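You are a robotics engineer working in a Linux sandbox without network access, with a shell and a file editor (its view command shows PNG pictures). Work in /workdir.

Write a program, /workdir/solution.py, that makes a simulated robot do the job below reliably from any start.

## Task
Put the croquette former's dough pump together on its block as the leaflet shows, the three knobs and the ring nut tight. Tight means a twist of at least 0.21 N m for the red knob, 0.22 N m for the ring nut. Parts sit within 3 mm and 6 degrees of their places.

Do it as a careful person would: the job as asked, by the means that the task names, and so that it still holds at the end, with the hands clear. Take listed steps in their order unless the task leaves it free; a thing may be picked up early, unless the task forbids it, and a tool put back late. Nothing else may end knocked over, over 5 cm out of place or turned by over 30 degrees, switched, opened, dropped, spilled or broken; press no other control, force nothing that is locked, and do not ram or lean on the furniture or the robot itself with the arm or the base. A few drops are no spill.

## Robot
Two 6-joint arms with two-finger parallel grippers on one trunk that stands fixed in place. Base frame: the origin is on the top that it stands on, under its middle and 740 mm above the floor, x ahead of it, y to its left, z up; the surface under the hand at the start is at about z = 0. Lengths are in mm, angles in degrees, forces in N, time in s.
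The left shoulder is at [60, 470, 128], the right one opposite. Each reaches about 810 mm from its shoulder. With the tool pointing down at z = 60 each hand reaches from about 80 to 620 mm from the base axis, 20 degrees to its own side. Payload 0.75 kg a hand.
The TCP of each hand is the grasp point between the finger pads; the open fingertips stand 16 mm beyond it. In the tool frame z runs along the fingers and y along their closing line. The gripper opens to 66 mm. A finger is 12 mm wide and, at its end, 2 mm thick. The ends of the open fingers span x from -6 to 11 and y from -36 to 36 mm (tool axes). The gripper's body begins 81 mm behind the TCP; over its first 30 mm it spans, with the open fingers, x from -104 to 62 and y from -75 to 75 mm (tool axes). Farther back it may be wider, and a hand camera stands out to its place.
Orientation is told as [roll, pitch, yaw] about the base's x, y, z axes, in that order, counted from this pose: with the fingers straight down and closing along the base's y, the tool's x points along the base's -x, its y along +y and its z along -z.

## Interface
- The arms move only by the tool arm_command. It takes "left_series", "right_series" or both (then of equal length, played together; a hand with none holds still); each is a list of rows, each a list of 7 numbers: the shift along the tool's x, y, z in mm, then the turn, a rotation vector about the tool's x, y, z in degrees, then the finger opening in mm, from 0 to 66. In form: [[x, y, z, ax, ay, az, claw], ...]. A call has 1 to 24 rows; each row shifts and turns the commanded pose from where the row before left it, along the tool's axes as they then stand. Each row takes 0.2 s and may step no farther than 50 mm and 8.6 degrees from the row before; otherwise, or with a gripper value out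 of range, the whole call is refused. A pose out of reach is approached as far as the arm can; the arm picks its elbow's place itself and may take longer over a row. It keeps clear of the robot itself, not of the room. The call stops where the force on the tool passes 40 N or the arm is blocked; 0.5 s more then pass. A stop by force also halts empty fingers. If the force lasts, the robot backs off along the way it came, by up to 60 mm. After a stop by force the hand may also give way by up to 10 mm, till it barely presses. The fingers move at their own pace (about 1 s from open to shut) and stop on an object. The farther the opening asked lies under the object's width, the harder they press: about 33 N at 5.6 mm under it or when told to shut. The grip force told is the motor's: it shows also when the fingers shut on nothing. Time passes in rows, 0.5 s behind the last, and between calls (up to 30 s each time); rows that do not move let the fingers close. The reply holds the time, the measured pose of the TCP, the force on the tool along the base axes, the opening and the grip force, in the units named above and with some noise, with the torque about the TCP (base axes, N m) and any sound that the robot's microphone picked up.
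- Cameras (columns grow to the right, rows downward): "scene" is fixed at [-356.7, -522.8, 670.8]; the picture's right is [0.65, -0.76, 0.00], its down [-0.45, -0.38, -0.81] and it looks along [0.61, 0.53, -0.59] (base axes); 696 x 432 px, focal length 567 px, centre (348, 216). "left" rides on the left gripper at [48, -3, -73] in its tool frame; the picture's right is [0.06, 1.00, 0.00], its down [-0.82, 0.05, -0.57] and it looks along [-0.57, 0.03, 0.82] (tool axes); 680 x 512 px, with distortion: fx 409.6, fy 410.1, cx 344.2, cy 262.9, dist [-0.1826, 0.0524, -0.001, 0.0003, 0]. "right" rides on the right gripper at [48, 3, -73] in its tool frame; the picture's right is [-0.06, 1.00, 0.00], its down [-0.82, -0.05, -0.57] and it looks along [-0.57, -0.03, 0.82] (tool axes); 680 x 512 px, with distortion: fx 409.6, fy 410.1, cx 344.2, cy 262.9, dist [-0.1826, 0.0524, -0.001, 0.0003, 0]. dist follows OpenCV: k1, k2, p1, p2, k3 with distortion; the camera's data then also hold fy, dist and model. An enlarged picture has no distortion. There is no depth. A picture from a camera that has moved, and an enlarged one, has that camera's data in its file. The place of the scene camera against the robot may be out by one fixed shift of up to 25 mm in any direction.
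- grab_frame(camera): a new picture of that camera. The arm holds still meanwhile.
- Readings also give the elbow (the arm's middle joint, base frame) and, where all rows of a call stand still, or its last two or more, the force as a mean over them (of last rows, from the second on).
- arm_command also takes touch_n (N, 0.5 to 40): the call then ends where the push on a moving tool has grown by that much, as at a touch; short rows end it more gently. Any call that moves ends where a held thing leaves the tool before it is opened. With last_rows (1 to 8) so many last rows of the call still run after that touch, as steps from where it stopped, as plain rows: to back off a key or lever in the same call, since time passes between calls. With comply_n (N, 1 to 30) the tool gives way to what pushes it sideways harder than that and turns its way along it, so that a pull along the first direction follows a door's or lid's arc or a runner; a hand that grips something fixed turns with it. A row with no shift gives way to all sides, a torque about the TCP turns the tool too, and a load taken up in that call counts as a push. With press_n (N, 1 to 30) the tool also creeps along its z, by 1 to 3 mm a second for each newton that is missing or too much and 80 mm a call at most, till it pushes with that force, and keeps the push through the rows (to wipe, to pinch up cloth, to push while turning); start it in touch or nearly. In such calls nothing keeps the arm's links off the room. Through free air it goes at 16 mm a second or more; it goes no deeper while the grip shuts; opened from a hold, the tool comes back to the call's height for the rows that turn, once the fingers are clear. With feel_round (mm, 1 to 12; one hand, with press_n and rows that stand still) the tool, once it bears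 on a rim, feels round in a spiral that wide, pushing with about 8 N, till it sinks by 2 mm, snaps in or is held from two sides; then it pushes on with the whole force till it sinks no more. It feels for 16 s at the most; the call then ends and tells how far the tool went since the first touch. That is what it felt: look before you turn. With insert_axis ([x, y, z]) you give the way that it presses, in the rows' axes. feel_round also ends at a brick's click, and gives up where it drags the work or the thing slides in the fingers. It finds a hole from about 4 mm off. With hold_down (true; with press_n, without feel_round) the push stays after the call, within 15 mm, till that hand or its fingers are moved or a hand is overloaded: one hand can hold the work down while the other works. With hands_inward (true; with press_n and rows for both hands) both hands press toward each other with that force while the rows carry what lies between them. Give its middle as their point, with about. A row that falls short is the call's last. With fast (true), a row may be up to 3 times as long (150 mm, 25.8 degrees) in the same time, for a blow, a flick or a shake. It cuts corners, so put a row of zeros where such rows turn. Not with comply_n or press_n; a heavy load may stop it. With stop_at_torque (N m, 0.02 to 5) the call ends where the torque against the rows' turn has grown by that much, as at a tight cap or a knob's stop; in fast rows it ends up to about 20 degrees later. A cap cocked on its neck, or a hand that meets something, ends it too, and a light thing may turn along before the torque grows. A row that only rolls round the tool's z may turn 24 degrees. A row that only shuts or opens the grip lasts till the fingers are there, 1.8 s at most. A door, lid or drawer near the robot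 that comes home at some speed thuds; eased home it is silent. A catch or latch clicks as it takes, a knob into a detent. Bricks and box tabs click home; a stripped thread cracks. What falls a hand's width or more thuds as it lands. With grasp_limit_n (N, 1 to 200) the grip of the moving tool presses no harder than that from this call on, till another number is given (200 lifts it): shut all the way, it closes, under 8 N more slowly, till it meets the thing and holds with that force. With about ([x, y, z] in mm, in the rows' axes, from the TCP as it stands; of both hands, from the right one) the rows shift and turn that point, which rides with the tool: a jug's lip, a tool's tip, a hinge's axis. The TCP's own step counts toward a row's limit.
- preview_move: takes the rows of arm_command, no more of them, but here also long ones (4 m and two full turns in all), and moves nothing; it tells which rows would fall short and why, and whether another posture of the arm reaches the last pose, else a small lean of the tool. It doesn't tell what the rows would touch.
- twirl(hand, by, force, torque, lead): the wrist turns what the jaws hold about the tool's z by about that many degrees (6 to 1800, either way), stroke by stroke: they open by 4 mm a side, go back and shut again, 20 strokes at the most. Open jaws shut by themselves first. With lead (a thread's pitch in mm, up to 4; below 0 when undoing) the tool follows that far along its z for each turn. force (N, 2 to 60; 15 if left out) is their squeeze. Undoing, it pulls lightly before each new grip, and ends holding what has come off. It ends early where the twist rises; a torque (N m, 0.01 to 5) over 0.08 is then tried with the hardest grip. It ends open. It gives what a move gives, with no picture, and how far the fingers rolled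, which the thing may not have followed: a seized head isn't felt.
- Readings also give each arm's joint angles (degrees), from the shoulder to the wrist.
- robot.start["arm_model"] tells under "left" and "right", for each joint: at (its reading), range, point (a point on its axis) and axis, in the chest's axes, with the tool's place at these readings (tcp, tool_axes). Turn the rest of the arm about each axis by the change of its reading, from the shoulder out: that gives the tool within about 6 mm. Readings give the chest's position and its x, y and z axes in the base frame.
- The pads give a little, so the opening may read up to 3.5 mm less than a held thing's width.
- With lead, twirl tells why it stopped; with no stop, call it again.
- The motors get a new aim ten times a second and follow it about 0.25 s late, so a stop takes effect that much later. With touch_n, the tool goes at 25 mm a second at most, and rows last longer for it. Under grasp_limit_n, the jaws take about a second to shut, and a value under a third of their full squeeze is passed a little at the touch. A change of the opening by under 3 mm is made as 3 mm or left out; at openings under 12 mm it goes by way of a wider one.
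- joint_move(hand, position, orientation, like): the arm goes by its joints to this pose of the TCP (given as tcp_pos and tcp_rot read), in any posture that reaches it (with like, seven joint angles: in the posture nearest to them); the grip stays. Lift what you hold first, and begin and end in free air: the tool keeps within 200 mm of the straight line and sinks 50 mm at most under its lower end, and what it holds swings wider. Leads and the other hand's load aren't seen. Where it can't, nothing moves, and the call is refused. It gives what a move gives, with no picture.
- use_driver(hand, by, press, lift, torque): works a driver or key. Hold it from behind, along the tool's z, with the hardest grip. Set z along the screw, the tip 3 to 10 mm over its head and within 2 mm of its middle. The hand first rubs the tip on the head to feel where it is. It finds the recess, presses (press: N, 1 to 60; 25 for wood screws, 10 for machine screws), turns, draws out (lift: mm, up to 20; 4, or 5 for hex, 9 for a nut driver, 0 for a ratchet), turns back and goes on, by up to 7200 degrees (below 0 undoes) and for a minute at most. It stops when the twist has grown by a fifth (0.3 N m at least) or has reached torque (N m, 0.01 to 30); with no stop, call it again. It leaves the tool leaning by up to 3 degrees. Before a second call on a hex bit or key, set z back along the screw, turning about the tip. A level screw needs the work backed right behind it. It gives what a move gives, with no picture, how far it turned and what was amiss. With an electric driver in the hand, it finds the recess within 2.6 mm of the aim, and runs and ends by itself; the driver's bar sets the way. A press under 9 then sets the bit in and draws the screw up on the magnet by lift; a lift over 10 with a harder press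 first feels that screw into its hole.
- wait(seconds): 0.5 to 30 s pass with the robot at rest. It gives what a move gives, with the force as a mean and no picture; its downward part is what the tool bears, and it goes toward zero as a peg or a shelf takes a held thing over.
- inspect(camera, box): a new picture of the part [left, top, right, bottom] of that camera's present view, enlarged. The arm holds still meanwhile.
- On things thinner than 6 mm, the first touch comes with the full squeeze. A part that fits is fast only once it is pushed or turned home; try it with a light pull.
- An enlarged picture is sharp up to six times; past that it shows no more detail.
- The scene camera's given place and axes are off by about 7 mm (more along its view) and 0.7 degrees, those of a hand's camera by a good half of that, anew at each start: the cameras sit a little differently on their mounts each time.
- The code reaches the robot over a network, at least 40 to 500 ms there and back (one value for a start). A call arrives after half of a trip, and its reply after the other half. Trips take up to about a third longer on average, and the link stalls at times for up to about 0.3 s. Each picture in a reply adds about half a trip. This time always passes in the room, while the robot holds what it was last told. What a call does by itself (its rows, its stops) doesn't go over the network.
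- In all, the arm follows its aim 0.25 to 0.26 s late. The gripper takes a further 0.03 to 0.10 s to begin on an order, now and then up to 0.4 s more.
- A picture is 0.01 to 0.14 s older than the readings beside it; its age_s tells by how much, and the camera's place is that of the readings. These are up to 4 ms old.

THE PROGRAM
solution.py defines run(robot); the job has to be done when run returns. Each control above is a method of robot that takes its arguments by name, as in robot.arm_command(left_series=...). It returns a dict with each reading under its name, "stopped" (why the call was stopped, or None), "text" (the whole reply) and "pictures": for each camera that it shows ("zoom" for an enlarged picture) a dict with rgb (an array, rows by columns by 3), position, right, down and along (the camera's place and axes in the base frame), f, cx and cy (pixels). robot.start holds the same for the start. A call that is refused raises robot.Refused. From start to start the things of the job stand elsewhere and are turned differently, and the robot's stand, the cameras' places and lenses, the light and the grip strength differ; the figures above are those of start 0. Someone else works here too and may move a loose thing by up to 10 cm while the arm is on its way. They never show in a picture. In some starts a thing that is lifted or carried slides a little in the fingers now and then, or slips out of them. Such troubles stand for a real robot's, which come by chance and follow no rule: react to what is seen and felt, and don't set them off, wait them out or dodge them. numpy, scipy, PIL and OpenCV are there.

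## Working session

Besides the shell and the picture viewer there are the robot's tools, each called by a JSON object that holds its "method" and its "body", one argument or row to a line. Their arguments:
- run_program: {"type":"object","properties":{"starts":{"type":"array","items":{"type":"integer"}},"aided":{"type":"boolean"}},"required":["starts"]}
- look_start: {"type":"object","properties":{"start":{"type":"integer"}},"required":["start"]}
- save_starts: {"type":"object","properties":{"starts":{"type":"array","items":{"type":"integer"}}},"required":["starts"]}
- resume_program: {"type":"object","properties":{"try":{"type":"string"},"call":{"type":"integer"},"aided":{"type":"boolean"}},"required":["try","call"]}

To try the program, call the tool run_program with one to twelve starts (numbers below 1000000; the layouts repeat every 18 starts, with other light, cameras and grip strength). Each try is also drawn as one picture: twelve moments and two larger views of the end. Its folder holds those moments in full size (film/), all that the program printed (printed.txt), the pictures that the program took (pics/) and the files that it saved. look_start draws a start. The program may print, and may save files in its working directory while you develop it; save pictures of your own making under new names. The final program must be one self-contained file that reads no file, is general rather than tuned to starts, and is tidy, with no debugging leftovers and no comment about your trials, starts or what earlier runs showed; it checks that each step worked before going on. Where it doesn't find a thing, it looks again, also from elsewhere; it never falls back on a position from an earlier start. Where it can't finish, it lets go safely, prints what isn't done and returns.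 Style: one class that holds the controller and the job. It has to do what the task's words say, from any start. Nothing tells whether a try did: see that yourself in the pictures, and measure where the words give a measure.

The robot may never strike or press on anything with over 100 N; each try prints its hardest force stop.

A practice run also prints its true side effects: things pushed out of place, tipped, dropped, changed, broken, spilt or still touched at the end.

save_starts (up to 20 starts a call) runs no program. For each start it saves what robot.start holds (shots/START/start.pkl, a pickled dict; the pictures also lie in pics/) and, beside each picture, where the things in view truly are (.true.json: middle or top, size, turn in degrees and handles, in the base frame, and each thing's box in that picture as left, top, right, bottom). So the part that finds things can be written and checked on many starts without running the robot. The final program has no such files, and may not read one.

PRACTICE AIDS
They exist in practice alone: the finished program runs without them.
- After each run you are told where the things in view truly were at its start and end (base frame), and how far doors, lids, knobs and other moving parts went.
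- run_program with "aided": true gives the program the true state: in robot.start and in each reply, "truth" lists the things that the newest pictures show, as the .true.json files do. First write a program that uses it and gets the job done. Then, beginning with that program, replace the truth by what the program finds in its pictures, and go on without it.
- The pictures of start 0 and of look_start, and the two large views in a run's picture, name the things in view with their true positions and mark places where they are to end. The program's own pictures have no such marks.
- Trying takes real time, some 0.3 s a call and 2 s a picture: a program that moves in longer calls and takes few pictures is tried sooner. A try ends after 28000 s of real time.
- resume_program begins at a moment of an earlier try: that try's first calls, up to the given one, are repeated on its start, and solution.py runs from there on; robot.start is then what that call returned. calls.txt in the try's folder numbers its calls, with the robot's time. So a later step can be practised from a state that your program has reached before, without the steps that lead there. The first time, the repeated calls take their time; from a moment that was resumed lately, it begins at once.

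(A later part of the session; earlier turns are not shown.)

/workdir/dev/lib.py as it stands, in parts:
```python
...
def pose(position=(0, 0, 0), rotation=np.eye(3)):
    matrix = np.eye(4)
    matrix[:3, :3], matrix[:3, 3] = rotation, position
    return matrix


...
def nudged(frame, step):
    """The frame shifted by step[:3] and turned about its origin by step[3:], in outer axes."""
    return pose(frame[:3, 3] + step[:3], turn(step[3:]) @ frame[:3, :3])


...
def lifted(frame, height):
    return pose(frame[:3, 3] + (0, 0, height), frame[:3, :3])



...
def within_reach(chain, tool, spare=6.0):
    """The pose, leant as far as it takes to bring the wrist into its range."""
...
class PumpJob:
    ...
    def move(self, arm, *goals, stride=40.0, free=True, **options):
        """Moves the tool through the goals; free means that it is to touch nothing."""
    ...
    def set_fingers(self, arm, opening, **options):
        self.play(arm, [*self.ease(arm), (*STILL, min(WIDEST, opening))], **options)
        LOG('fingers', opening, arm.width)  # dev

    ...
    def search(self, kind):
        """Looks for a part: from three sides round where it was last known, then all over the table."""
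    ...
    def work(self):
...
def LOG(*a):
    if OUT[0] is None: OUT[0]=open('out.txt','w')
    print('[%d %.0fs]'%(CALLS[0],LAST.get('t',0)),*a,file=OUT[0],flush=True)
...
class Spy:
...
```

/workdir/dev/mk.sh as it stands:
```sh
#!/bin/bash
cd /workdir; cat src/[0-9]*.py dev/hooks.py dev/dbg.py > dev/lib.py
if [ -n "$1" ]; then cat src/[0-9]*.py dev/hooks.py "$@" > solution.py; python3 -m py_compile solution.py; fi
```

```bash
cd /workdir && (python3 dev/fake3.py 0 1 2 3 4 5 6 7 2>&1 | cut -c1-520 > /tmp/a.txt &  python3 dev/fake3.py 8 10 11 12 13 14 16 17 2>&1 | cut -c1-520 > /tmp/b.txt; wait); cat /tmp/a.txt /tmp/b.txt | sed 's/   / /g; s/ ;/;/g'; cat dev/fake4.py | head -50
```

```text
start 0 (307, 50) []: shaft r 1.5 -7; shaft r 2.8 -14; gear r 2.0 -7; gear r 5.6 -21; cover l 2.8 0; knob l 0.0 0; knob l 0.0 0; knob l 0.0 0; filling tube l 3.3 -14; seal r 7.1 -7; nozzle r 5.2 -14; ring nut r 10.6 21 RELAY [ 160. -180.]; ring nut r 0.8 0;The pump is put together.
 t 645 cpu 15
start 1 (307, 50) []: shaft r 1.5 -7; shaft r 2.8 -14; gear r 2.1 -7; gear r 4.5 -14; cover l 2.2 -7; knob l 0.0 0; knob r 0.0 0; knob l 0.0 0; filling tube r 2.4 0; seal r 6.4 0; nozzle r 8.7 7; ring nut r 0.8 0;The pump is put together.
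 t 604 cpu 14
start 2 (307, 3) []: shaft r 1.0 0; shaft r 1.3 0; gear r 1.7 0; gear l 2.2 -7; cover l 3.1 0; knob l 0.0 0; knob r 0.0 0; knob l 0.7 0; filling tube r 1.0 0; seal r 8.9 7; nozzle r 3.8 -14; ring nut r 0.8 0;The pump is put together.
 t 604 cpu 14
start 3 (257, 50) []: shaft r 1.0 0; shaft r 1.7 -7; gear r 1.8 0; gear r 2.8 -7; cover l 1.8 0; knob l 0.0 0; knob l 0.1 0; knob l 0.4 0; filling tube l 1.4 -7; seal r 7.0 -7; nozzle r 2.0 0; ring nut r 8.3 14 RELAY [ 160. -140.]; ring nut r 2.3 0;The pump is put together.
 t 620 cpu 15
start 4 (307, 3) []: shaft r 1.0 0; shaft r 1.3 0; gear r 1.7 0; gear r 2.0 -7; cover l 0.9 0; knob l 0.0 0; knob l 1.0 0; knob r 9.2 -21 RELAY [ 160. -180.]; knob r 0.0 0; filling tube r 2.6 -14; seal r 6.6 0; nozzle r 2.0 0; ring nut r 0.9 0;The pump is put together.
 t 606 cpu 14
start 5 (307, 3) []: shaft r 1.0 0; shaft r 1.3 0; gear l 1.7 0; gear r 1.9 0; cover l 0.3 0; knob l 0.0 0; knob l 2.0 0; knob r 6.0 0; filling tube l 5.0 -21; seal r 6.9 -7; nozzle r 2.2 0; ring nut r 0.9 0;The pump is put together.
 t 616 cpu 15
start 6 (257, 0) []: shaft r 0.9 0; shaft r 1.0 0; gear r 1.8 0; gear r 6.4 -21; cover l 1.9 7; knob l 0.0 0; knob l 0.0 0; knob l 5.8 0; filling tube r 5.0 -21; seal r 9.1 -14; nozzle r 2.0 0; ring nut r 1.6 0;The pump is put together.
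 t 585 cpu 15
start 7 (257, 50) []: seal r 18.8 21 RELAY [ 280. -140.]; shaft r 1.0 0; shaft r 1.7 -7; gear r 2.2 -7; gear r 3.8 -14; cover l 0.5 0; knob l 0.0 0; knob r 0.0 0; knob l 0.0 0; filling tube r 2.6 -14; seal r 6.5 0; nozzle r 2.0 0; ring nut r 0.8 0;The pump is put together.
 t 609 cpu 14
start 8 (307, 3) []: shaft r 1.0 0; shaft r 1.2 0; gear r 2.1 -7; gear r 2.8 7; cover l 0.2 0; knob l 0.0 0; knob r 0.4 0; knob l 0.7 0; filling tube r 1.0 0; seal r 6.4 0; nozzle l 6.6 -21; ring nut r 0.8 0;The pump is put together.
 t 613 cpu 12
start 10 (307, 3) []: shaft r 1.0 0; shaft r 1.3 0; gear r 1.7 0; gear r 2.4 -7; cover l 8.4 -28; knob l 0.0 0; knob l 0.7 0; knob r 8.2 14 RELAY [ 200. -180.]; knob r 0.0 0; filling tube r 1.0 0; seal r 8.7 -14; nozzle r 2.0 0; ring nut r 1.8 0;The pump is put together.
 t 599 cpu 12
start 11 (307, 3) []: nozzle r 10.4 0 RELAY [ 160. -180.]; shaft r 1.1 0; shaft r 1.3 0; gear r 1.7 0; gear r 1.9 -7; cover l 2.1 0; knob l 0.0 0; knob l 1.6 0; knob l 13.4 -21 RELAY [440. -60.]; knob r 0.7 0; filling tube r 9.7 -28; seal l 12.4 -21; nozzle r 2.0 0; ring nut r 0.9 0;The pump is put together.
 t 662 cpu 16
start 12 (257, 0) []: shaft r 1.0 0; shaft r 6.8 0; gear l 2.7 7; gear r 9.5 -28; cover l 0.4 0; knob l 0.0 0; knob l 0.0 0; knob l 5.4 0; filling tube r 1.0 0; seal r 6.4 0; nozzle l 7.1 -21; ring nut r 0.8 0;The pump is put together.
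 t 594 cpu 16
start 13 (257, 50) []: shaft r 1.0 0; shaft r 1.7 -7; gear l 2.8 -7; gear r 11.0 -28; cover l 17.3 42; knob l 0.0 0; knob l 0.0 0; knob l 1.3 0; filling tube r 1.0 0; seal r 6.4 0; nozzle r 2.0 0; ring nut r 0.8 0;The pump is put together.
 t 590 cpu 13
start 14 (257, 0) []: shaft r 0.9 0; shaft r 1.0 0; gear r 1.7 0; gear r 1.7 0; cover l 2.9 0; knob l 0.0 0; knob r 0.0 0; knob l 0.6 0; filling tube r 1.0 0; seal r 6.4 0; nozzle r 2.0 0; ring nut r 0.9 0;The pump is put together.
 t 599 cpu 13
start 16 (257, 0) []: shaft r 1.0 0; shaft r 1.5 -7; gear r 1.7 0; gear r 1.7 0; cover l 0.4 0; knob l 0.0 0; knob l 6.3 -7 RELAY [240. 180.]; knob l 0.2 0; knob l 19.8 21 RELAY [400. -20.]; knob r 0.4 0; filling tube l 3.4 -14; seal l 8.4 -14; nozzle r 2.0 0; ring nut r 0.8 0;The pump is put together.
 t 633 cpu 16
start 17 (307, 50) []: shaft r 1.6 -7; shaft r 2.9 -14; gear r 2.1 -7; gear l 3.3 -14; cover l 2.9 0; knob l 0.0 0; knob l 0.0 0; knob l 8.1 -14 RELAY [ 240. -100.]; knob r 0.0 0; filling tube l 2.6 -14; seal l 12.1 -21; nozzle r 2.1 0; ring nut r 0.9 0;The pump is put together.
 t 623 cpu 15
import sys,pickle,os,json,glob
sys.path.insert(0,'/workdir');os.makedirs('/tmp/fake',exist_ok=True);os.chdir('/tmp/fake')
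import solution as S
from solution import *
class Fake:
    class Refused(Exception): pass
    def __init__(s,n):
        s.start=pickle.load(open(f'/workdir/shots/{n}/start.pkl','rb'));s.r=dict(s.start);s.ch={h:arm_chain(s.start,h) for h in('left','right')};s.t=0;s.hint=0;s.strokes=0;s.r['stopped']=None;s.r['text']=''
        s.q={h:np.array(s.r[h+'_joint angles'])[JOINTS] for h in s.ch};s.c={h:s.q[h]+sag_and_play(s.ch[h],s.q[h])[0] for h in s.ch}
    def arm_command(s,**k):
        s.r['stopped']=None
        for h in s.ch:
            rows=k.get(h+'_series',[]);assert len(rows)<=24
            for row in rows:
                assert norm(row[:3])<=50 and (norm(row[3:6])<=8.6 or (norm(row[:5])==0 and abs(row[5])<=24)),row
                c=solve_angles(s.ch[h],forward(s.ch[h],s.c[h])[0]@pose(row[:3],turn(row[3:6])),s.c[h]);assert c is not None,'IK'
                s.c[h]=c;sag,play=sag_and_play(s.ch[h],s.q[h])
                for _ in range(2): s.q[h]=np.clip(s.q[h],c-sag-play,c-sag+play);sag,play=sag_and_play(s.ch[h],s.q[h])
                s.r[h+'_gripper_width']=row[6] or s.hint;s.t+=.2
            q=np.zeros(7);q[JOINTS]=s.q[h];T=forward(s.ch[h],s.q[h])[0]
            s.r[h+'_joint angles']=q;s.r[h+'_tcp_pos']=T[:3,3];s.r[h+'_tcp_rot']=Rotation.from_matrix(T[:3,:3]@FINGERS_DOWN).as_euler('xyz',degrees=True)
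            s.r[h+"_wrist_torque"]=[0,0,0.5 if len(rows)==3 and abs(rows[0][5])>3 and np.random.rand()<.3 else 0.05]
            if 0:
                s.strokes=(s.strokes+1)%4
                if s.strokes==0: s.r['stopped']='torque';s.r[h+'_wrist_torque']=[0,0,.5]
        s.t+=.5;s.r['t']=s.t;return dict(s.r)
    def preview_move(s,**k): return dict(text='')
S.fit_shape=lambda view,shape,start,*a,**k:SimpleNamespace(frame=start,support=0.9-0.001*start[2,3],count=99)
S.colour_share=lambda *a:1;S.DRAW=S.CHECK=S.STATE=lambda *a:None;S.outlines_of=lambda *a:[]
class Job(PumpJob):
    def look(s,arm): return SimpleNamespace(camera=np.eye(4),free=np.ones((4,4)))
    def pick(s,o):
        s.robot.r.hint=o.part.kind.width;print('  ',o.part.kind.name,o.arm.name[0],'%.1f'%o.cost,o.pitch,'RELAY %s'%o.place.frame[:2,3] if o.place.step is None else '',end=';');super().pick(o)
    def screw_home(s,p): s.robot.r.hint=p.kind.width;super().screw_home(p)
    def survey(s):
        T={}
        for f in glob.glob(f'/workdir/shots/{s.n}/**/*.true.json',recursive=True):
            d=json.load(open(f))
            for t in (d if isinstance(d,list) else d['things']): T[t['name'],*t['centre']]=t
        inv_={v:KINDS[k] for k,v in TN.items()}
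        for t in T.values():
            if t['name']=='leaflet': s.leaflet=upright((*t['centre'][:2],0),t['yaw']+90)@pose((-96,0,0));continue
            k=inv_[t['name']]
            if k is SHAFT: continue
            F=upright((*t['centre'][:2],0),t['yaw']+90*(k is COVER))@pose((-44.5*(k is COVER),0,0));s.parts.append(new_part(k,F))
            if k is HOLDER: s.parts+=[new_part(SHAFT,F@pose(h),h) for h in HOLDER_HOLES]
        def room(b): return min(norm(apply(p.frame,p.kind.shape.rims[:,:3])[:,None,:2]-(BLOCK.rims[::5,:2]+b),axis=2).min() for p in s.parts)
        b=max([(307,3),(307,50),(257,50),(257,0)],key=room);s.block=upright((*b,0));print('start',s.n,b,[k.name for k in ON_TABLE if s.lacking(k)],end=':')
    def search(s,kind):
        if s.lacking(kind): s.parts.append(new_part(kind,s.missed[-1].frame))
```

```bash
cd /workdir && cat > dev/x_drop2.py <<'EOF'
class Dropper(PumpJob):
    def put(self,arm,place,yaw):
        k=arm.held.kind
        if self.drops.get(k.name,0)>0 and place is not arm.held.origin:
            self.drops[k.name]-=1;rng=self.rng;a=rng.uniform(0,6.3)
            up=within_reach(arm.chain,nudged(arm.tool,np.r_[0,0,rng.uniform(15,55),np.array([np.cos(a),np.sin(a),0])*rng.uniform(10,30)]),5)
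            d=(place.frame[:3,3]-up[:3,3])*(1,1,0);d=d/norm(d)*min(60,norm(d)/3)
            self.move(arm,up);LOG('DROPPING',k.name,arm.tool[:3,3]);arm.opening=min(66,k.width+20)
            self.move(arm,within_reach(arm.chain,pose(d)@lifted(up,15),5));self.set_fingers(arm,0)
        return super().put(arm,place,yaw)
def run(robot):
    job=Dropper(Spy(robot));job.rng=rng=np.random.default_rng(int(abs(robot.start['left_tcp_pos'][0])*10))
    names=['shaft','gear','knob','knob','filling tube','nozzle','ring nut','seal','cover'];p=np.array([2,1.5,2,2,1.5,2,1.5,.5,.5]);job.drops={}
    for n in rng.choice(names,4,replace=False,p=p/p.sum()): job.drops[str(n)]=job.drops.get(str(n),0)+1
    LOG('DROPS',job.drops)
    try: job.work()
    except Exception: LOG(traceback.format_exc());print('CRASH',traceback.format_exc()[-400:])
EOF
bash dev/mk.sh dev/x_drop2.py
```

```text
(no output)
```

{"method": "run_program", "body": {
  "starts": [54,55,56,58,59,61],
  "aided": true
}}

```text
start 54: the program ran to its end; ended at 1313 s after 672 calls; force stops 0; side effects: none; picture: runs/025_start54/film.png
truly, at the start (base frame, mm): gear shaft middle [268.0, -157.0, 28.0], turned -87.0 degrees; pump gear middle [313.0, -309.0, 16.0], turned 154.0 degrees; gear shaft middle [272.0, -217.0, 28.0], turned -87.0 degrees; pump gear middle [146.0, -18.0, 16.0], turned 122.0 degrees; pump cover middle [145.0, 268.0, 17.0], turned 81.0 degrees; filling tube middle [326.0, 130.0, 24.0], turned 161.0 degrees; nozzle seal middle [119.0, -300.0, 3.0], turned -151.0 degrees; dough nozzle middle [123.0, -132.0, 18.0], turned -121.0 degrees; red knob middle [337.0, 265.0, 12.0], turned 37.0 degrees; red knob middle [412.0, 257.0, 12.0], turned 120.0 degrees; red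 knob middle [465.0, 353.0, 12.0], turned -119.0 degrees; ring nut middle [584.0, -268.0, 8.0], turned 153.0 degrees; shaft block middle [270.0, -187.0, 10.0], turned -87.0 degrees; leaflet middle [617.0, -2.0, 133.0], turned -92.0 degrees
truly, at the end (base frame, mm): pump gear middle [307.0, -21.0, 36.0], turned -150.0 degrees; pump gear middle [307.0, 21.0, 36.0], turned 38.0 degrees; pump cover middle [304.0, 0.0, 55.0], turned -89.0 degrees; filling tube middle [345.0, -75.0, 70.0], turned 147.0 degrees; dough nozzle middle [345.0, -75.0, 75.0], turned 149.0 degrees; red knob middle [259.0, 68.0, 57.0], turned -13.0 degrees; red knob middle [357.0, 0.0, 57.0], turned 100.0 degrees; red knob middle [259.0, -68.0, 57.0], turned -155.0 degrees; ring nut middle [345.0, -75.0, 64.0], turned -94.0 degrees; shaft block middle [270.0, -187.0, 10.0], turned -87.0 degrees
Setback: the gear slipped out of the fingers.
Setback: the knob slipped out of the fingers.
Setback: the knob slipped out of the fingers.
Setback: the seal slipped out of the fingers.
Setback: the ring nut slipped out of the fingers.
Setback: the ring nut slipped out of the fingers.
The pump is put together.

start 55: the program ran to its end; ended at 1417 s after 682 calls; force stops 0; side effects: none; picture: runs/025_start55/film.png
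truly, at the start (base frame, mm): gear shaft middle [292.0, -104.0, 28.0], turned -86.0 degrees; pump gear middle [177.0, -106.0, 16.0], turned 77.0 degrees; gear shaft middle [296.0, -164.0, 28.0], turned -86.0 degrees; pump gear middle [105.0, -201.0, 16.0], turned -28.0 degrees; pump cover middle [135.0, 266.0, 17.0], turned -134.0 degrees; filling tube middle [482.0, -227.0, 24.0], turned -143.0 degrees; nozzle seal middle [202.0, -200.0, 3.0], turned 112.0 degrees; dough nozzle middle [592.0, -235.0, 18.0], turned -76.0 degrees; red knob middle [403.0, -131.0, 12.0], turned -19.0 degrees; red knob middle [438.0, 162.0, 12.0], turned -53.0 degrees; red knob middle [439.0, 309.0, 12.0], turned -76.0 degrees; ring nut middle [404.0, -373.0, 8.0], turned -50.0 degrees; shaft block middle [294.0, -134.0, 10.0], turned -86.0 degrees; leaflet middle [613.0, 40.0, 133.0], turned -100.0 degrees
truly, at the end (base frame, mm): gear shaft middle [307.0, 30.0, 28.0], turned -54.0 degrees; pump gear middle [307.0, 71.0, 36.0], turned 72.0 degrees; gear shaft middle [307.0, 71.0, 28.0], turned 49.0 degrees; pump gear middle [306.0, 30.0, 36.0], turned -89.0 degrees; pump cover middle [304.0, 51.0, 55.0], turned -90.0 degrees; dough nozzle middle [345.0, -25.0, 75.0], turned 179.0 degrees; red knob middle [259.0, -18.0, 57.0], turned -177.0 degrees; red knob middle [357.0, 50.0, 57.0], turned -172.0 degrees; red knob middle [259.0, 118.0, 57.0], turned -128.0 degrees; ring nut middle [345.0, -25.0, 64.0], turned -14.0 degrees; shaft block middle [290.0, -128.0, 10.0], turned -86.0 degrees
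Setback: the shaft slipped out of the fingers.
Setback: the shaft is not where it was.
Setback: the gear slipped out of the fingers.
Setback: the knob slipped out of the fingers.
Setback: the knob is not where it was.
Setback: the knob is not where it was.
Setback: the knob is not where it was.
Setback: the filling tube slipped out of the fingers.
The pump is put together.

start 56: the program ran to its end; ended at 1912 s after 777 calls; force stops 0; side effects: none; picture: runs/025_start56/film.png
truly, at the start (base frame, mm): gear shaft middle [219.0, -200.0, 28.0], turned -122.0 degrees; pump gear middle [471.0, 59.0, 16.0], turned 14.0 degrees; gear shaft middle [187.0, -250.0, 28.0], turned -122.0 degrees; pump gear middle [407.0, -184.0, 16.0], turned -32.0 degrees; pump cover middle [130.0, 169.0, 17.0], turned 94.0 degrees; filling tube middle [497.0, -393.0, 24.0], turned -72.0 degrees; nozzle seal middle [206.0, -435.0, 3.0], turned -151.0 degrees; dough nozzle middle [554.0, -181.0, 18.0], turned -71.0 degrees; red knob middle [483.0, -140.0, 12.0], turned 47.0 degrees; red knob middle [360.0, 454.0, 12.0], turned -28.0 degrees; red knob middle [291.0, 157.0, 12.0], turned 122.0 degrees; ring nut middle [415.0, -299.0, 8.0], turned 68.0 degrees; shaft block middle [203.0, -225.0, 10.0], turned -122.0 degrees; leaflet middle [658.0, 89.0, 133.0], turned -88.0 degrees
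truly, at the end (base frame, mm): gear shaft middle [307.0, -21.0, 28.0], turned -121.0 degrees; pump gear middle [307.0, 20.0, 36.0], turned -1.0 degrees; gear shaft middle [307.0, 20.0, 28.0], turned -62.0 degrees; pump gear middle [306.0, -21.0, 36.0], turned -21.0 degrees; pump cover middle [303.0, 0.0, 55.0], turned -90.0 degrees; filling tube middle [497.0, -393.0, 24.0], turned -72.0 degrees; nozzle seal middle [206.0, -435.0, 3.0], turned -151.0 degrees; dough nozzle middle [554.0, -181.0, 18.0], turned -71.0 degrees; red knob middle [259.0, -68.0, 57.0], turned 60.0 degrees; red knob middle [450.0, 592.0, 15.0], turned -149.0 degrees; red knob middle [259.0, 68.0, 57.0], turned 98.0 degrees; ring nut middle [415.0, -299.0, 8.0], turned 68.0 degrees; shaft block middle [210.0, -219.0, 10.0], turned -122.0 degrees
Setback: the shaft slipped out of the fingers.
Setback: the shaft is not where it was.
Setback: the gear slipped out of the fingers.
Setback: the knob slipped out of the fingers.
Setback: no knob was found.
Setback: no knob was found.
Setback: no knob was found.
Setback: no knob was found.
Setback: no knob was found.
Setback: no knob was found.
Setback: no knob was found.
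Setback: no knob was found.
Stopped: the knob could not be fitted.
Not done: 1 x knob, 1 x filling tube, 1 x seal, 1 x nozzle, 1 x ring nut.

start 58: the program ran to its end; ended at 1601 s after 676 calls; force stops 1, the hardest at 43 N; side effects: none; picture: runs/025_start58/film.png
truly, at the start (base frame, mm): gear shaft middle [260.0, -168.0, 28.0], turned -82.0 degrees; pump gear middle [358.0, -227.0, 16.0], turned -168.0 degrees; gear shaft middle [268.0, -227.0, 28.0], turned -82.0 degrees; pump gear middle [478.0, -183.0, 16.0], turned 138.0 degrees; pump cover middle [281.0, 216.0, 17.0], turned 7.0 degrees; filling tube middle [449.0, -26.0, 24.0], turned -118.0 degrees; nozzle seal middle [481.0, -110.0, 3.0], turned -155.0 degrees; dough nozzle middle [369.0, -394.0, 18.0], turned -97.0 degrees; red knob middle [316.0, 425.0, 12.0], turned -165.0 degrees; red knob middle [459.0, 31.0, 12.0], turned 134.0 degrees; red knob middle [489.0, 124.0, 12.0], turned -165.0 degrees; ring nut middle [265.0, -312.0, 8.0], turned -130.0 degrees; shaft block middle [264.0, -197.0, 10.0], turned -82.0 degrees; leaflet middle [656.0, -1.0, 133.0], turned -88.0 degrees
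truly, at the end (base frame, mm): gear shaft middle [307.0, -21.0, 28.0], turned -67.0 degrees; pump gear middle [307.0, -21.0, 36.0], turned -153.0 degrees; gear shaft middle [307.0, 20.0, 28.0], turned 73.0 degrees; pump gear middle [306.0, 20.0, 36.0], turned 175.0 degrees; pump cover middle [303.0, 0.0, 55.0], turned -89.0 degrees; nozzle seal middle [344.0, -75.0, 55.0], turned -157.0 degrees; dough nozzle middle [345.0, -75.0, 75.0], turned -52.0 degrees; red knob middle [357.0, 0.0, 57.0], turned 176.0 degrees; red knob middle [259.0, -68.0, 57.0], turned 114.0 degrees; red knob middle [259.0, 68.0, 57.0], turned -171.0 degrees; ring nut middle [345.0, -75.0, 64.0], turned -110.0 degrees; shaft block middle [269.0, -203.0, 10.0], turned -82.0 degrees
Setback: the shaft slipped out of the fingers.
Setback: the shaft is not where it was.
Setback: the gear slipped out of the fingers.
Setback: the cover is not where it was.
Setback: the cover slipped out of the fingers.
Setback: the knob slipped out of the fingers.
Setback: the knob is not where it was.
The pump is put together.

start 59: the program ran to its end; ended at 1370 s after 678 calls; force stops 1, the hardest at 42 N; side effects: none; picture: runs/025_start59/film.png
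truly, at the start (base frame, mm): gear shaft middle [433.0, -180.0, 28.0], turned -99.0 degrees; pump gear middle [344.0, 184.0, 16.0], turned 19.0 degrees; gear shaft middle [424.0, -239.0, 28.0], turned -99.0 degrees; pump gear middle [468.0, -90.0, 16.0], turned 2.0 degrees; pump cover middle [390.0, 388.0, 17.0], turned -3.0 degrees; filling tube middle [160.0, 94.0, 24.0], turned -1.0 degrees; nozzle seal middle [157.0, -163.0, 3.0], turned 4.0 degrees; dough nozzle middle [502.0, -191.0, 18.0], turned 69.0 degrees; red knob middle [393.0, -26.0, 12.0], turned 77.0 degrees; red knob middle [450.0, 53.0, 12.0], turned -12.0 degrees; red knob middle [457.0, 217.0, 12.0], turned -98.0 degrees; ring nut middle [267.0, -388.0, 8.0], turned -29.0 degrees; shaft block middle [429.0, -210.0, 10.0], turned -99.0 degrees; leaflet middle [665.0, -56.0, 133.0], turned -90.0 degrees
truly, at the end (base frame, mm): pump gear middle [307.0, 20.0, 36.0], turned -10.0 degrees; pump gear middle [307.0, -20.0, 36.0], turned 32.0 degrees; pump cover middle [303.0, 0.0, 55.0], turned -90.0 degrees; filling tube middle [345.0, -75.0, 70.0], turned 44.0 degrees; dough nozzle middle [345.0, -75.0, 75.0], turned 125.0 degrees; red knob middle [259.0, -68.0, 57.0], turned -65.0 degrees; red knob middle [357.0, 0.0, 57.0], turned 128.0 degrees; red knob middle [259.0, 68.0, 57.0], turned 35.0 degrees; ring nut middle [345.0, -75.0, 64.0], turned 8.0 degrees; shaft block middle [424.0, -213.0, 10.0], turned -98.0 degrees
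Setback: the shaft slipped out of the fingers.
Setback: the knob slipped out of the fingers.
Setback: the knob slipped out of the fingers.
Setback: the left arm was held up on its way.
Setback: the nozzle slipped out of the fingers.
The pump is put together.

start 61: the program ran to its end; ended at 1621 s after 713 calls; force stops 0; side effects: none; picture: runs/025_start61/film.png
truly, at the start (base frame, mm): gear shaft middle [373.0, -118.0, 28.0], turned -109.0 degrees; pump gear middle [141.0, -103.0, 16.0], turned -114.0 degrees; gear shaft middle [353.0, -175.0, 28.0], turned -109.0 degrees; pump gear middle [126.0, -271.0, 16.0], turned 90.0 degrees; pump cover middle [189.0, 290.0, 17.0], turned -139.0 degrees; filling tube middle [437.0, -7.0, 24.0], turned 130.0 degrees; nozzle seal middle [117.0, 14.0, 3.0], turned -8.0 degrees; dough nozzle middle [447.0, -303.0, 18.0], turned 94.0 degrees; red knob middle [207.0, -120.0, 12.0], turned 100.0 degrees; red knob middle [391.0, 149.0, 12.0], turned -164.0 degrees; red knob middle [351.0, 229.0, 12.0], turned 117.0 degrees; ring nut middle [338.0, -302.0, 8.0], turned -174.0 degrees; shaft block middle [363.0, -146.0, 10.0], turned -109.0 degrees; leaflet middle [626.0, 19.0, 133.0], turned -90.0 degrees
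truly, at the end (base frame, mm): gear shaft middle [257.0, 30.0, 28.0], turned -78.0 degrees; pump gear middle [257.0, 30.0, 36.0], turned -158.0 degrees; gear shaft middle [257.0, 71.0, 28.0], turned -78.0 degrees; pump gear middle [257.0, 71.0, 36.0], turned -44.0 degrees; pump cover middle [254.0, 49.0, 55.0], turned -90.0 degrees; filling tube middle [295.0, -25.0, 70.0], turned 34.0 degrees; nozzle seal middle [295.0, -25.0, 55.0], turned 10.0 degrees; dough nozzle middle [295.0, -25.0, 75.0], turned -166.0 degrees; red knob middle [209.0, -18.0, 57.0], turned 91.0 degrees; red knob middle [209.0, 118.0, 57.0], turned -107.0 degrees; red knob middle [307.0, 50.0, 57.0], turned 11.0 degrees; ring nut middle [295.0, -25.0, 64.0], turned -152.0 degrees; shaft block middle [361.0, -145.0, 10.0], turned -111.0 degrees
Setback: the gear slipped out of the fingers.
Setback: the gear is not where it was.
Setback: the knob slipped out of the fingers.
Setback: the knob is not where it was.
Setback: the filling tube slipped out of the fingers.
Setback: the filling tube slipped out of the fingers.
Setback: the seal slipped out of the fingers.
Setback: the seal is not where it was.
Setback: the nozzle slipped out of the fingers.
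The pump is put together.
```

```bash
cd /workdir; for s in 58 59; do echo == $s; grep -n -B7 -A3 "CUT.*force" runs/025_start$s/out.txt | grep -v preview | cut -c1-260; done; for s in 54 55 56 58 59 61; do echo "== $s"; grep -E "DROPPING|SETBACK|spotted|chosen" runs/025_start$s/out.txt | sed -n '/DROPPING/,$p' | awk '/chosen/&&/tilt 0 0/{next}{print}' | cut -c1-125; done
```

```text
== 58
249-[138 345s] move right [ 201.75 -321.39   14.03] err [ 2.77 -0.99  2.23 -0.02 -0.3  -0.18] F [ 2.6 -3.8 11.4] w 27.0
250-[139 347s] move right [ 201.74 -321.41   14.01] err [ 2.76 -1.    2.22  0.26 -0.27 -0.08] F [ 2.3 -5.3 14.7] w 27.0
251-[140 348s] move right [ 201.84 -321.51   14.02] err [ 2.86 -1.11  2.23  0.04 -0.22 -0.38] F [ 4.  -6.4 13. ] w 27.3
252-[141 350s] move right [ 201.84 -321.53   14.01] err [ 2.86 -1.12  2.22  0.15 -0.18 -0.45] F [ 4.5 -7.6 18.8] w 27.0
253-[142 351s] move right [ 201.84 -321.53   14.01] err [ 2.86 -1.12  2.22  0.15 -0.18 -0.45] F [ 5.5 -8.6 21.5] w 27.3
254-[143 353s] move right [ 201.85 -321.53   14.03] err [ 2.87 -1.13  2.23  0.15 -0.3  -0.51] F [ 4.2 -8.1 22.5] w 27.3
255-[144 354s] move right [ 201.85 -321.53   14.02] err [ 2.87 -1.12  2.23  0.15 -0.3  -0.41] F [ 5.1 -9.4 21.6] w 27.3
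256:[145 356s] CUT t: 356.3 | left_gripper_width: 65.9 | right_gripper_width: 26.7 | stops so far: 1, the hardest at 43 N | stopped in row 4 (right hand): the force on the tool passed its limit at 43 N (the readings are from after the stop); the commanded pose
257-[145 356s] push right [ 201.64 -321.64   14.11] err [ 2.66 -1.24  5.32  0.55 -0.36 -0.15] F [ 1.7 -0.8  3.8] w 26.7
258-[146 358s] fingers 0 8.4
259-[147 360s] move right [ 202.43 -321.39   36.28] err [ 0.9   0.25  0.08 -0.   -0.33  0.01] F [ 1.7 -0.1  0.4] w 8.4
== 59
181-[97 211s] picture 30 right grain 0.035 ('TIPPED', 'gear shaft', [139.0, -309.0, 18.0], 89, -111.0)
182-[97 211s] load shaft 0.84 117 [ 1.09  0.06 -0.81 -0.01 -0.77 -0.  ]
183-[97 211s]   truth shaft in block [-168.21 -308.61   18.  ] [10.0, 25.0] yaw -111.0 tilt 89 est-true [0.46 1.07 0.37] est tilt 89.1
184-[97 211s] miss [-0.38  0.42  3.02 -0.31 -0.79 -0.24]
185-[98 213s] move right [ 158.75 -313.71   22.06] err [-0.24  0.38 -0.15 -0.05  0.12  0.31] F [-0.4  0.8 -1.5] w 8.5
186-[99 214s] push right [ 158.98 -313.56   16.64] err [-0.02  0.53 -0.07  0.03  0.02 -0.16] F [-1.5  0.9  7.8] w 8.5
187-[99 214s] to go 3.4 of 3.5 [0.02 0.65]
188:[100 216s] CUT t: 216.0 | left_gripper_width: 65.9 | right_gripper_width: 8.5 | stops so far: 1, the hardest at 42 N | stopped in row 5 (right hand): the force on the tool passed its limit at 42 N (the readings are from after the stop); the commanded pose 
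189-[100 216s] push right [ 158.98 -313.56   16.75] err [-0.02  0.53  6.54  0.12 -0.03 -0.27] F [ 0.1 -0.4  1.6] w 8.5
190-[100 216s] to go 3.5 of -3.0 [0.05 0.73]
191-[101 217s] fingers 20 19.6
== 54
[111 214s] DROPPING gear [ 315.9  -309.4   108.91]
[113 218s] SETBACK the gear slipped out of the fingers
[141 272s] spotted gear [ 326.67 -290.14    0.  ] tilt 0 yaw -0 1.43 True
[193 390s] DROPPING knob [472.64 346.11  91.66]
[195 394s] SETBACK the knob slipped out of the fingers
[204 408s] DROPPING knob [419.47 252.63  88.35]
[206 412s] SETBACK the knob slipped out of the fingers
[276 544s] spotted knob [492.   280.47  23.  ] tilt 180 yaw 35 2.04 True
[276 544s] spotted knob [451.42 508.34  23.  ] tilt 180 yaw 53 1.70 True
[280 544s] chosen knob left cost 68.4 -75 -49 63.434948822922024 41.0 tilt 180 90 [492.   280.47  23.  ] [240.   380.    14.3
[299 595s] chosen knob left cost 25.2 -116.60682485946054 35 -90.0 -55.0 tilt 90 0 [239.69 379.32  14.38] [480. 220.   0.]
[392 772s] chosen knob left cost 68.6 60 -49 63.434948822922024 41.0 tilt 180 90 [451.42 508.34  23.  ] [240.   380.    14.38
[411 810s] chosen knob left cost 25.1 -116.68282178114907 35 -90.0 -55.0 tilt 90 0 [239.94 379.88  14.38] [480. 220.   0.]
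[532 1041s] SETBACK the seal slipped out of the fingers
[539 1054s] spotted seal [ 197.73 -197.17    0.  ] tilt 0 yaw -1 1.70 True
[590 1145s] DROPPING ring nut [ 586.63 -275.84   86.12]
[592 1148s] SETBACK the ring nut slipped out of the fingers
[599 1162s] spotted ring nut [ 569.85 -261.02    0.  ] tilt 0 yaw -0 2.18 True
[610 1192s] SETBACK the ring nut slipped out of the fingers
[617 1206s] spotted ring nut [ 159.37 -218.7     0.  ] tilt 0 yaw -0 2.33 True
== 55
[55 132s] DROPPING shaft [ 298.94 -160.12  100.76]
[57 135s] SETBACK the shaft slipped out of the fingers
[82 180s] spotted shaft [ 295.   -100.28   17.81] tilt 25 yaw 155 1.42 True
[82 180s] spotted shaft [ 259.   -179.69   25.  ] tilt 90 yaw 20 1.37 False
[84 201s] chosen shaft left cost 4.5 -25.046592765473747 -21 -60.0 4.0 tilt 25 0 [ 295.   -100.28   17.81] [306.65  73.23   4
[86 206s] SETBACK the shaft is not where it was
[93 223s] spotted shaft [ 259.   -179.69   25.  ] tilt 90 yaw 20 1.48 True
[94 223s] chosen shaft right cost 28.5 20.0 35 105.0 -55.0 tilt 90 0 [ 259.   -179.69   25.  ] [ 360. -100.    0.]
[148 328s] DROPPING gear [ 181.07 -103.79   93.34]
[150 332s] SETBACK the gear slipped out of the fingers
[178 386s] spotted gear [ 164.29 -135.05    0.  ] tilt 0 yaw 12 1.60 True
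[234 498s] DROPPING knob [435.22 165.25  86.63]
[236 502s] SETBACK the knob slipped out of the fingers
[393 804s] spotted knob [351.52 164.34  23.  ] tilt 180 yaw -0 1.43 True
[394 804s] chosen knob left cost 74.4 45 42 59.237280465761074 -48.0 tilt 180 90 [351.52 164.34  23.  ] [480.   220.    14.38
[396 823s] SETBACK the knob is not where it was
[403 841s] spotted knob [352.7  165.95  23.  ] tilt 180 yaw 18 1.22 True
[407 841s] chosen knob left cost 75.1 -135 -49 63.434948822922024 41.0 tilt 180 90 [352.7  165.95  23.  ] [240.   380.    14.
[410 861s] SETBACK the knob is not where it was
[416 873s] spotted knob [352.67 166.15  23.  ] tilt 180 yaw 18 1.01 True
[420 873s] chosen knob left cost 75.0 -135 -49 63.434948822922024 41.0 tilt 180 90 [352.67 166.15  23.  ] [240.   380.    14.
[446 938s] chosen knob left cost 26.3 -111.74405551407634 35 -90.0 -55.0 tilt 90 0 [240.25 378.39  14.38] [480. 140.   0.]
[449 950s] SETBACK the knob is not where it was
[455 963s] spotted knob [245.47 378.99  15.85] tilt 90 yaw -128 1.26 True
[456 963s] chosen knob left cost 24.9 -127.99999999999997 35 -90.0 -55.0 tilt 90 0 [245.47 378.99  15.85] [480. 140.   0.]
[552 1164s] DROPPING filling tube [ 486.87 -222.61   83.16]
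[554 1168s] SETBACK the filling tube slipped out of the fingers
[561 1180s] spotted filling tube [ 452.63 -182.74    0.  ] tilt 0 yaw -0 2.13 True
== 56
[52 132s] DROPPING shaft [ 197.63 -249.     83.41]
[54 135s] SETBACK the shaft slipped out of the fingers
[82 185s] spotted shaft [ 206.22 -257.33   25.  ] tilt 90 yaw 150 1.27 True
[82 185s] spotted shaft [  61. -366.    5.] tilt 90 yaw -0 1.16 False
[82 185s] spotted shaft [ 227.11 -200.65   17.74] tilt 25 yaw 159 1.12 False
[83 185s] chosen shaft right cost 61.9 -30.0 -7 120.76271953423895 -7.0 tilt 90 90 [ 206.22 -257.33   25.  ] [ 480. -220.    
[86 205s] SETBACK the shaft is not where it was
[92 218s] spotted shaft [ 206.22 -256.83   25.  ] tilt 90 yaw 150 1.15 True
[92 218s] spotted shaft [  60.  -367.5    5. ] tilt 90 yaw 5 1.15 False
[93 218s] chosen shaft right cost 61.9 -30.0 -7 120.76271953423895 -7.0 tilt 90 90 [ 206.22 -256.83   25.  ] [ 480. -220.    
[115 272s] chosen shaft right cost 25.5 118.36429823631477 -42 45.0 48.0 tilt 90 0 [ 480.25 -220.81    5.  ] [ 240. -300.    
[164 372s] DROPPING gear [ 414.15 -183.15   77.1 ]
[166 376s] SETBACK the gear slipped out of the fingers
[192 431s] spotted gear [ 414.15 -204.5     0.  ] tilt 0 yaw 35 1.40 True
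[242 553s] DROPPING knob [370.82 452.7   91.8 ]
[244 557s] SETBACK the knob slipped out of the fingers
[425 972s] SETBACK no knob was found
[475 1106s] SETBACK no knob was found
[525 1239s] SETBACK no knob was found
[575 1372s] SETBACK no knob was found
[625 1505s] SETBACK no knob was found
[675 1639s] SETBACK no knob was found
[725 1771s] SETBACK no knob was found
[775 1904s] SETBACK no knob was found
== 58
[59 159s] DROPPING shaft [ 276.01 -229.73  117.25]
[61 163s] SETBACK the shaft slipped out of the fingers
[85 212s] spotted shaft [ 262.52 -253.14   20.43] tilt 0 yaw 98 1.41 True
[85 212s] spotted shaft [ 269.11 -171.81   17.57] tilt 25 yaw 138 1.17 False
[88 228s] SETBACK the shaft is not where it was
[94 243s] spotted shaft [ 240.4  -261.96   25.  ] tilt 90 yaw 40 1.40 True
[94 243s] spotted shaft [ 270.11 -170.81   17.57] tilt 40 yaw -122 1.19 False
[94 243s] spotted shaft [  63. -368.    5.] tilt 90 yaw -0 1.17 False
[94 243s] spotted shaft [ 147.  -404.5    5. ] tilt 90 yaw 135 1.08 False
[94 243s] spotted shaft [ 262. -259.    5.] tilt 90 yaw 10 1.06 False
[95 243s] chosen shaft right cost 58.6 40.0 0 122.73522627210764 0.0 tilt 90 90 [ 240.4  -261.96   25.  ] [ 200. -380.    5.]
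[111 288s] chosen shaft right cost 52.9 122.9859808500695 7 -30.465544919459887 7.0 tilt 90 90 [ 200.47 -379.09    5.  ] [ 16
[134 333s] chosen shaft right cost 23.8 -30.232497220591767 42 120.0 -48.0 tilt 90 0 [ 159.49 -299.64    5.  ] [160. 180.   0
[185 446s] DROPPING gear [ 488.33 -186.04   76.91]
[187 451s] SETBACK the gear slipped out of the fingers
[213 506s] spotted gear [ 480.88 -186.51    0.  ] tilt 0 yaw 23 1.58 True
[240 586s] SETBACK the cover is not where it was
[247 604s] spotted cover [360.66 179.09   0.  ] tilt 0 yaw 100 1.41 True
[255 623s] DROPPING cover [361.44 178.66  80.21]
[257 627s] SETBACK the cover slipped out of the fingers
[264 645s] spotted cover [366.18 189.03   0.  ] tilt 0 yaw 100 1.39 True
[300 722s] DROPPING knob [325.87 421.8   63.54]
[302 726s] SETBACK the knob slipped out of the fingers
[462 1101s] spotted knob [403.86 378.11   7.63] tilt 59 yaw -168 1.34 True
[463 1101s] chosen knob left cost 13.2 12.000000000000028 -28 -45.0 31.0 tilt 59 0 [403.86 378.11   7.63] [320. 220.   0.]
[465 1119s] SETBACK the knob is not where it was
[472 1137s] spotted knob [373.9  364.45  14.38] tilt 90 yaw 32 1.24 True
[473 1137s] chosen knob left cost 23.5 32.0 42 -90.0 -48.0 tilt 90 0 [373.9  364.45  14.38] [440.  60.   0.]
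== 59
[53 126s] DROPPING shaft [ 438.42 -173.64   86.31]
[55 130s] SETBACK the shaft slipped out of the fingers
[84 178s] spotted shaft [ 427.21 -173.08   25.  ] tilt 90 yaw 25 1.54 True
[85 178s] chosen shaft right cost 57.1 25.0 0 -19.44003482817618 0.0 tilt 90 90 [ 427.21 -173.08   25.  ] [ 120. -300.    5.]
[103 219s] chosen shaft right cost 26.9 160.81157590783607 -42 30.0 48.0 tilt 90 0 [ 120.05 -299.27    5.  ] [ 200. -380.    
[212 421s] DROPPING knob [455.21 221.25 101.46]
[214 424s] SETBACK the knob slipped out of the fingers
[224 439s] DROPPING knob [446.18  56.83  77.96]
[226 443s] SETBACK the knob slipped out of the fingers
[303 605s] spotted knob [393.91  72.66  23.  ] tilt 180 yaw 35 1.37 True
[305 623s] spotted knob [444.89 292.13  23.  ] tilt 180 yaw 18 1.74 True
[308 623s] chosen knob left cost 68.9 -90 -49 30.465544919459887 41.0 tilt 180 90 [444.89 292.13  23.  ] [160.   300.    14.3
[327 666s] chosen knob left cost 40.7 31.376918965122286 0 -116.56505117707799 31.0 tilt 90 59 [159.42 297.93  14.38] [240.  
[344 701s] chosen knob left cost 12.5 62.8812754231588 28 -45.0 -31.0 tilt 59 0 [241.22 378.86   7.63] [360. 180.   0.]
[429 877s] chosen knob left cost 70.5 -105 -49 47.12109639666144 41.0 tilt 180 90 [393.91  72.66  23.  ] [200.   340.    14.3
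[434 891s] SETBACK the left arm was held up on its way
[438 891s] chosen knob left cost 71.7 -105 -49 63.434948822922024 41.0 tilt 180 90 [391.61  69.49  22.45] [240.   380.    14.
[460 935s] chosen knob left cost 25.1 -117.8740243268352 35 -105.0 -55.0 tilt 90 0 [239.74 380.46  14.38] [440. -60.   0.]
[598 1205s] DROPPING nozzle [ 504.89 -186.47   81.1 ]
[600 1209s] SETBACK the nozzle slipped out of the fingers
[607 1222s] spotted nozzle [ 495.14 -211.6     9.51] tilt 48 yaw -120 1.74 True
[608 1222s] chosen nozzle right cost 9.6 60.0 -28 105.0 20.0 tilt 48 0 [ 495.14 -211.6     9.51] [345.12 -72.6   57.  ]
== 61
[107 249s] DROPPING gear [ 134.59 -266.85  100.8 ]
[109 253s] SETBACK the gear slipped out of the fingers
[135 306s] spotted gear [ 156.24 -220.13   22.92] tilt 90 yaw -112 1.19 True
[136 306s] chosen gear right cost 53.0 68.0 0 127.34934904464058 0.0 tilt 90 90 [ 156.24 -220.13   22.92] [ 440.   -180.     
[156 358s] chosen gear right cost 25.3 -56.574889210181 42 105.0 -48.0 tilt 90 0 [ 440.99 -180.16   22.92] [ 280. -140.    0.
[160 373s] SETBACK the gear is not where it was
[166 387s] spotted gear [ 437.97 -173.64   22.92] tilt 90 yaw -56 1.29 True
[167 387s] chosen gear right cost 25.3 -56.0 42 105.0 -48.0 tilt 90 0 [ 437.97 -173.64   22.92] [ 280. -140.    0.]
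[235 544s] DROPPING knob [391.94 151.41 100.76]
[237 548s] SETBACK the knob slipped out of the fingers
[241 553s] SETBACK the knob is not where it was
[312 712s] spotted knob [342.03 249.9    0.  ] tilt 0 yaw 53 1.73 True
[312 712s] spotted knob [393.05 196.3    7.63] tilt 59 yaw 112 1.69 True
[377 876s] chosen knob left cost 12.1 -68.0 -28 -15.0 31.0 tilt 59 0 [393.05 196.3    7.63] [400. 380.   0.]
[468 1078s] DROPPING filling tube [441.29  -1.2   91.39]
[470 1082s] SETBACK the filling tube slipped out of the fingers
[477 1097s] spotted filling tube [418.43 -30.02  13.75] tilt 101 yaw -128 1.75 True
[478 1097s] chosen filling tube right cost 57.8 52.00000000000003 0 149.26451229807992 0.0 tilt 101 101 [418.43 -30.02  13.75
[495 1133s] chosen filling tube right cost 58.7 -31.07571957372187 0 -57.26477372789239 0.0 tilt 101 101 [280.88 -99.71  13.7
[504 1159s] SETBACK the filling tube slipped out of the fingers
[511 1173s] spotted filling tube [ 210.64 -470.94   13.75] tilt 101 yaw -24 1.77 True
[512 1173s] chosen filling tube right cost 57.3 -24.0 0 -47.12109639666144 0.0 tilt 101 101 [ 210.64 -470.94   13.75] [ 200. 
[531 1213s] chosen filling tube right cost 28.8 133.18166422235657 -49 -45.0 52.0 tilt 101 0 [ 200.27 -338.92   13.75] [299.0
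[571 1300s] SETBACK the seal slipped out of the fingers
[578 1315s] spotted seal [310.54 -60.     0.  ] tilt 0 yaw 1 1.07 True
[581 1321s] SETBACK the seal is not where it was
[588 1338s] spotted seal [386.08 -52.9    0.  ] tilt 0 yaw 3 1.83 True
[618 1397s] DROPPING nozzle [ 457.26 -293.49  101.98]
[620 1401s] SETBACK the nozzle slipped out of the fingers
[627 1418s] spotted nozzle [ 394.59 -416.38   20.25] tilt 108 yaw 64 1.23 True
[628 1418s] chosen nozzle right cost 40.4 64.0 28 -51.84277341263095 -32.0 tilt 108 48 [ 394.59 -416.38   20.25] [ 480.   -14
[643 1458s] chosen nozzle right cost 16.9 129.28599351488674 0 -30.0 48.0 tilt 48 0 [ 479.8  -140.13    9.51] [299.06 -21.99 
```

```bash
cd /workdir && python3 - <<'EOF'
import re,glob,collections,numpy as np
D=collections.defaultdict(list)
for f in glob.glob('runs/02[05]_*/out.txt'):
    k=None
    for l in open(f):
        m=re.search(r'chosen (\D+?) (left|right)',l)
        if m: k=m[1]
        m=re.search(r'\] (push|move) .* F \[(.*?)\]',l)
        if m: D[m[1],k].append(float(m[2].split()[2]))
for k in sorted(D,key=str): print(k,len(D[k]),np.percentile(D[k],[1,50,90,99,100]).round(1))
EOF
```

```text
('move', 'cover') 205 [-3.4 -1.4  0.1  0.6  0.7]
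('move', 'filling tube') 217 [-2.1 -0.4  0.6  5.5  7.2]
('move', 'gear') 432 [-1.9 -0.4  0.4  1.4 17.8]
('move', 'knob') 1259 [-2.1 -0.3  0.6  5.1 14.1]
('move', 'nozzle') 174 [-2.2 -0.4  0.4  1.   1.3]
('move', 'ring nut') 273 [-2.7 -0.5  0.4  1.2  1.5]
('move', 'seal') 176 [-1.8 -0.4  0.6  2.4  3.5]
('move', 'shaft') 531 [-1.6 -0.4  0.6 17.2 22.5]
('move', None) 381 [-3.1 -0.1  1.1  2.2  3.1]
('push', 'cover') 63 [-1.9  3.8 10.9 16.4 17.6]
('push', 'filling tube') 56 [ 0.1  1.8 10.6 22.3 27.9]
('push', 'gear') 140 [-0.4  1.2  8.5 11.  12.4]
('push', 'knob') 141 [-6.9  2.5 10.1 19.4 22.9]
('push', 'nozzle') 77 [-0.5  1.3  7.7 10.  11. ]
('push', 'ring nut') 79 [-1.5  0.7  9.3 11.7 12.2]
('push', 'seal') 80 [-0.2  1.8 11.2 19.3 22.6]
('push', 'shaft') 150 [ 0.2  2.5 11.2 31.3 38. ]
```

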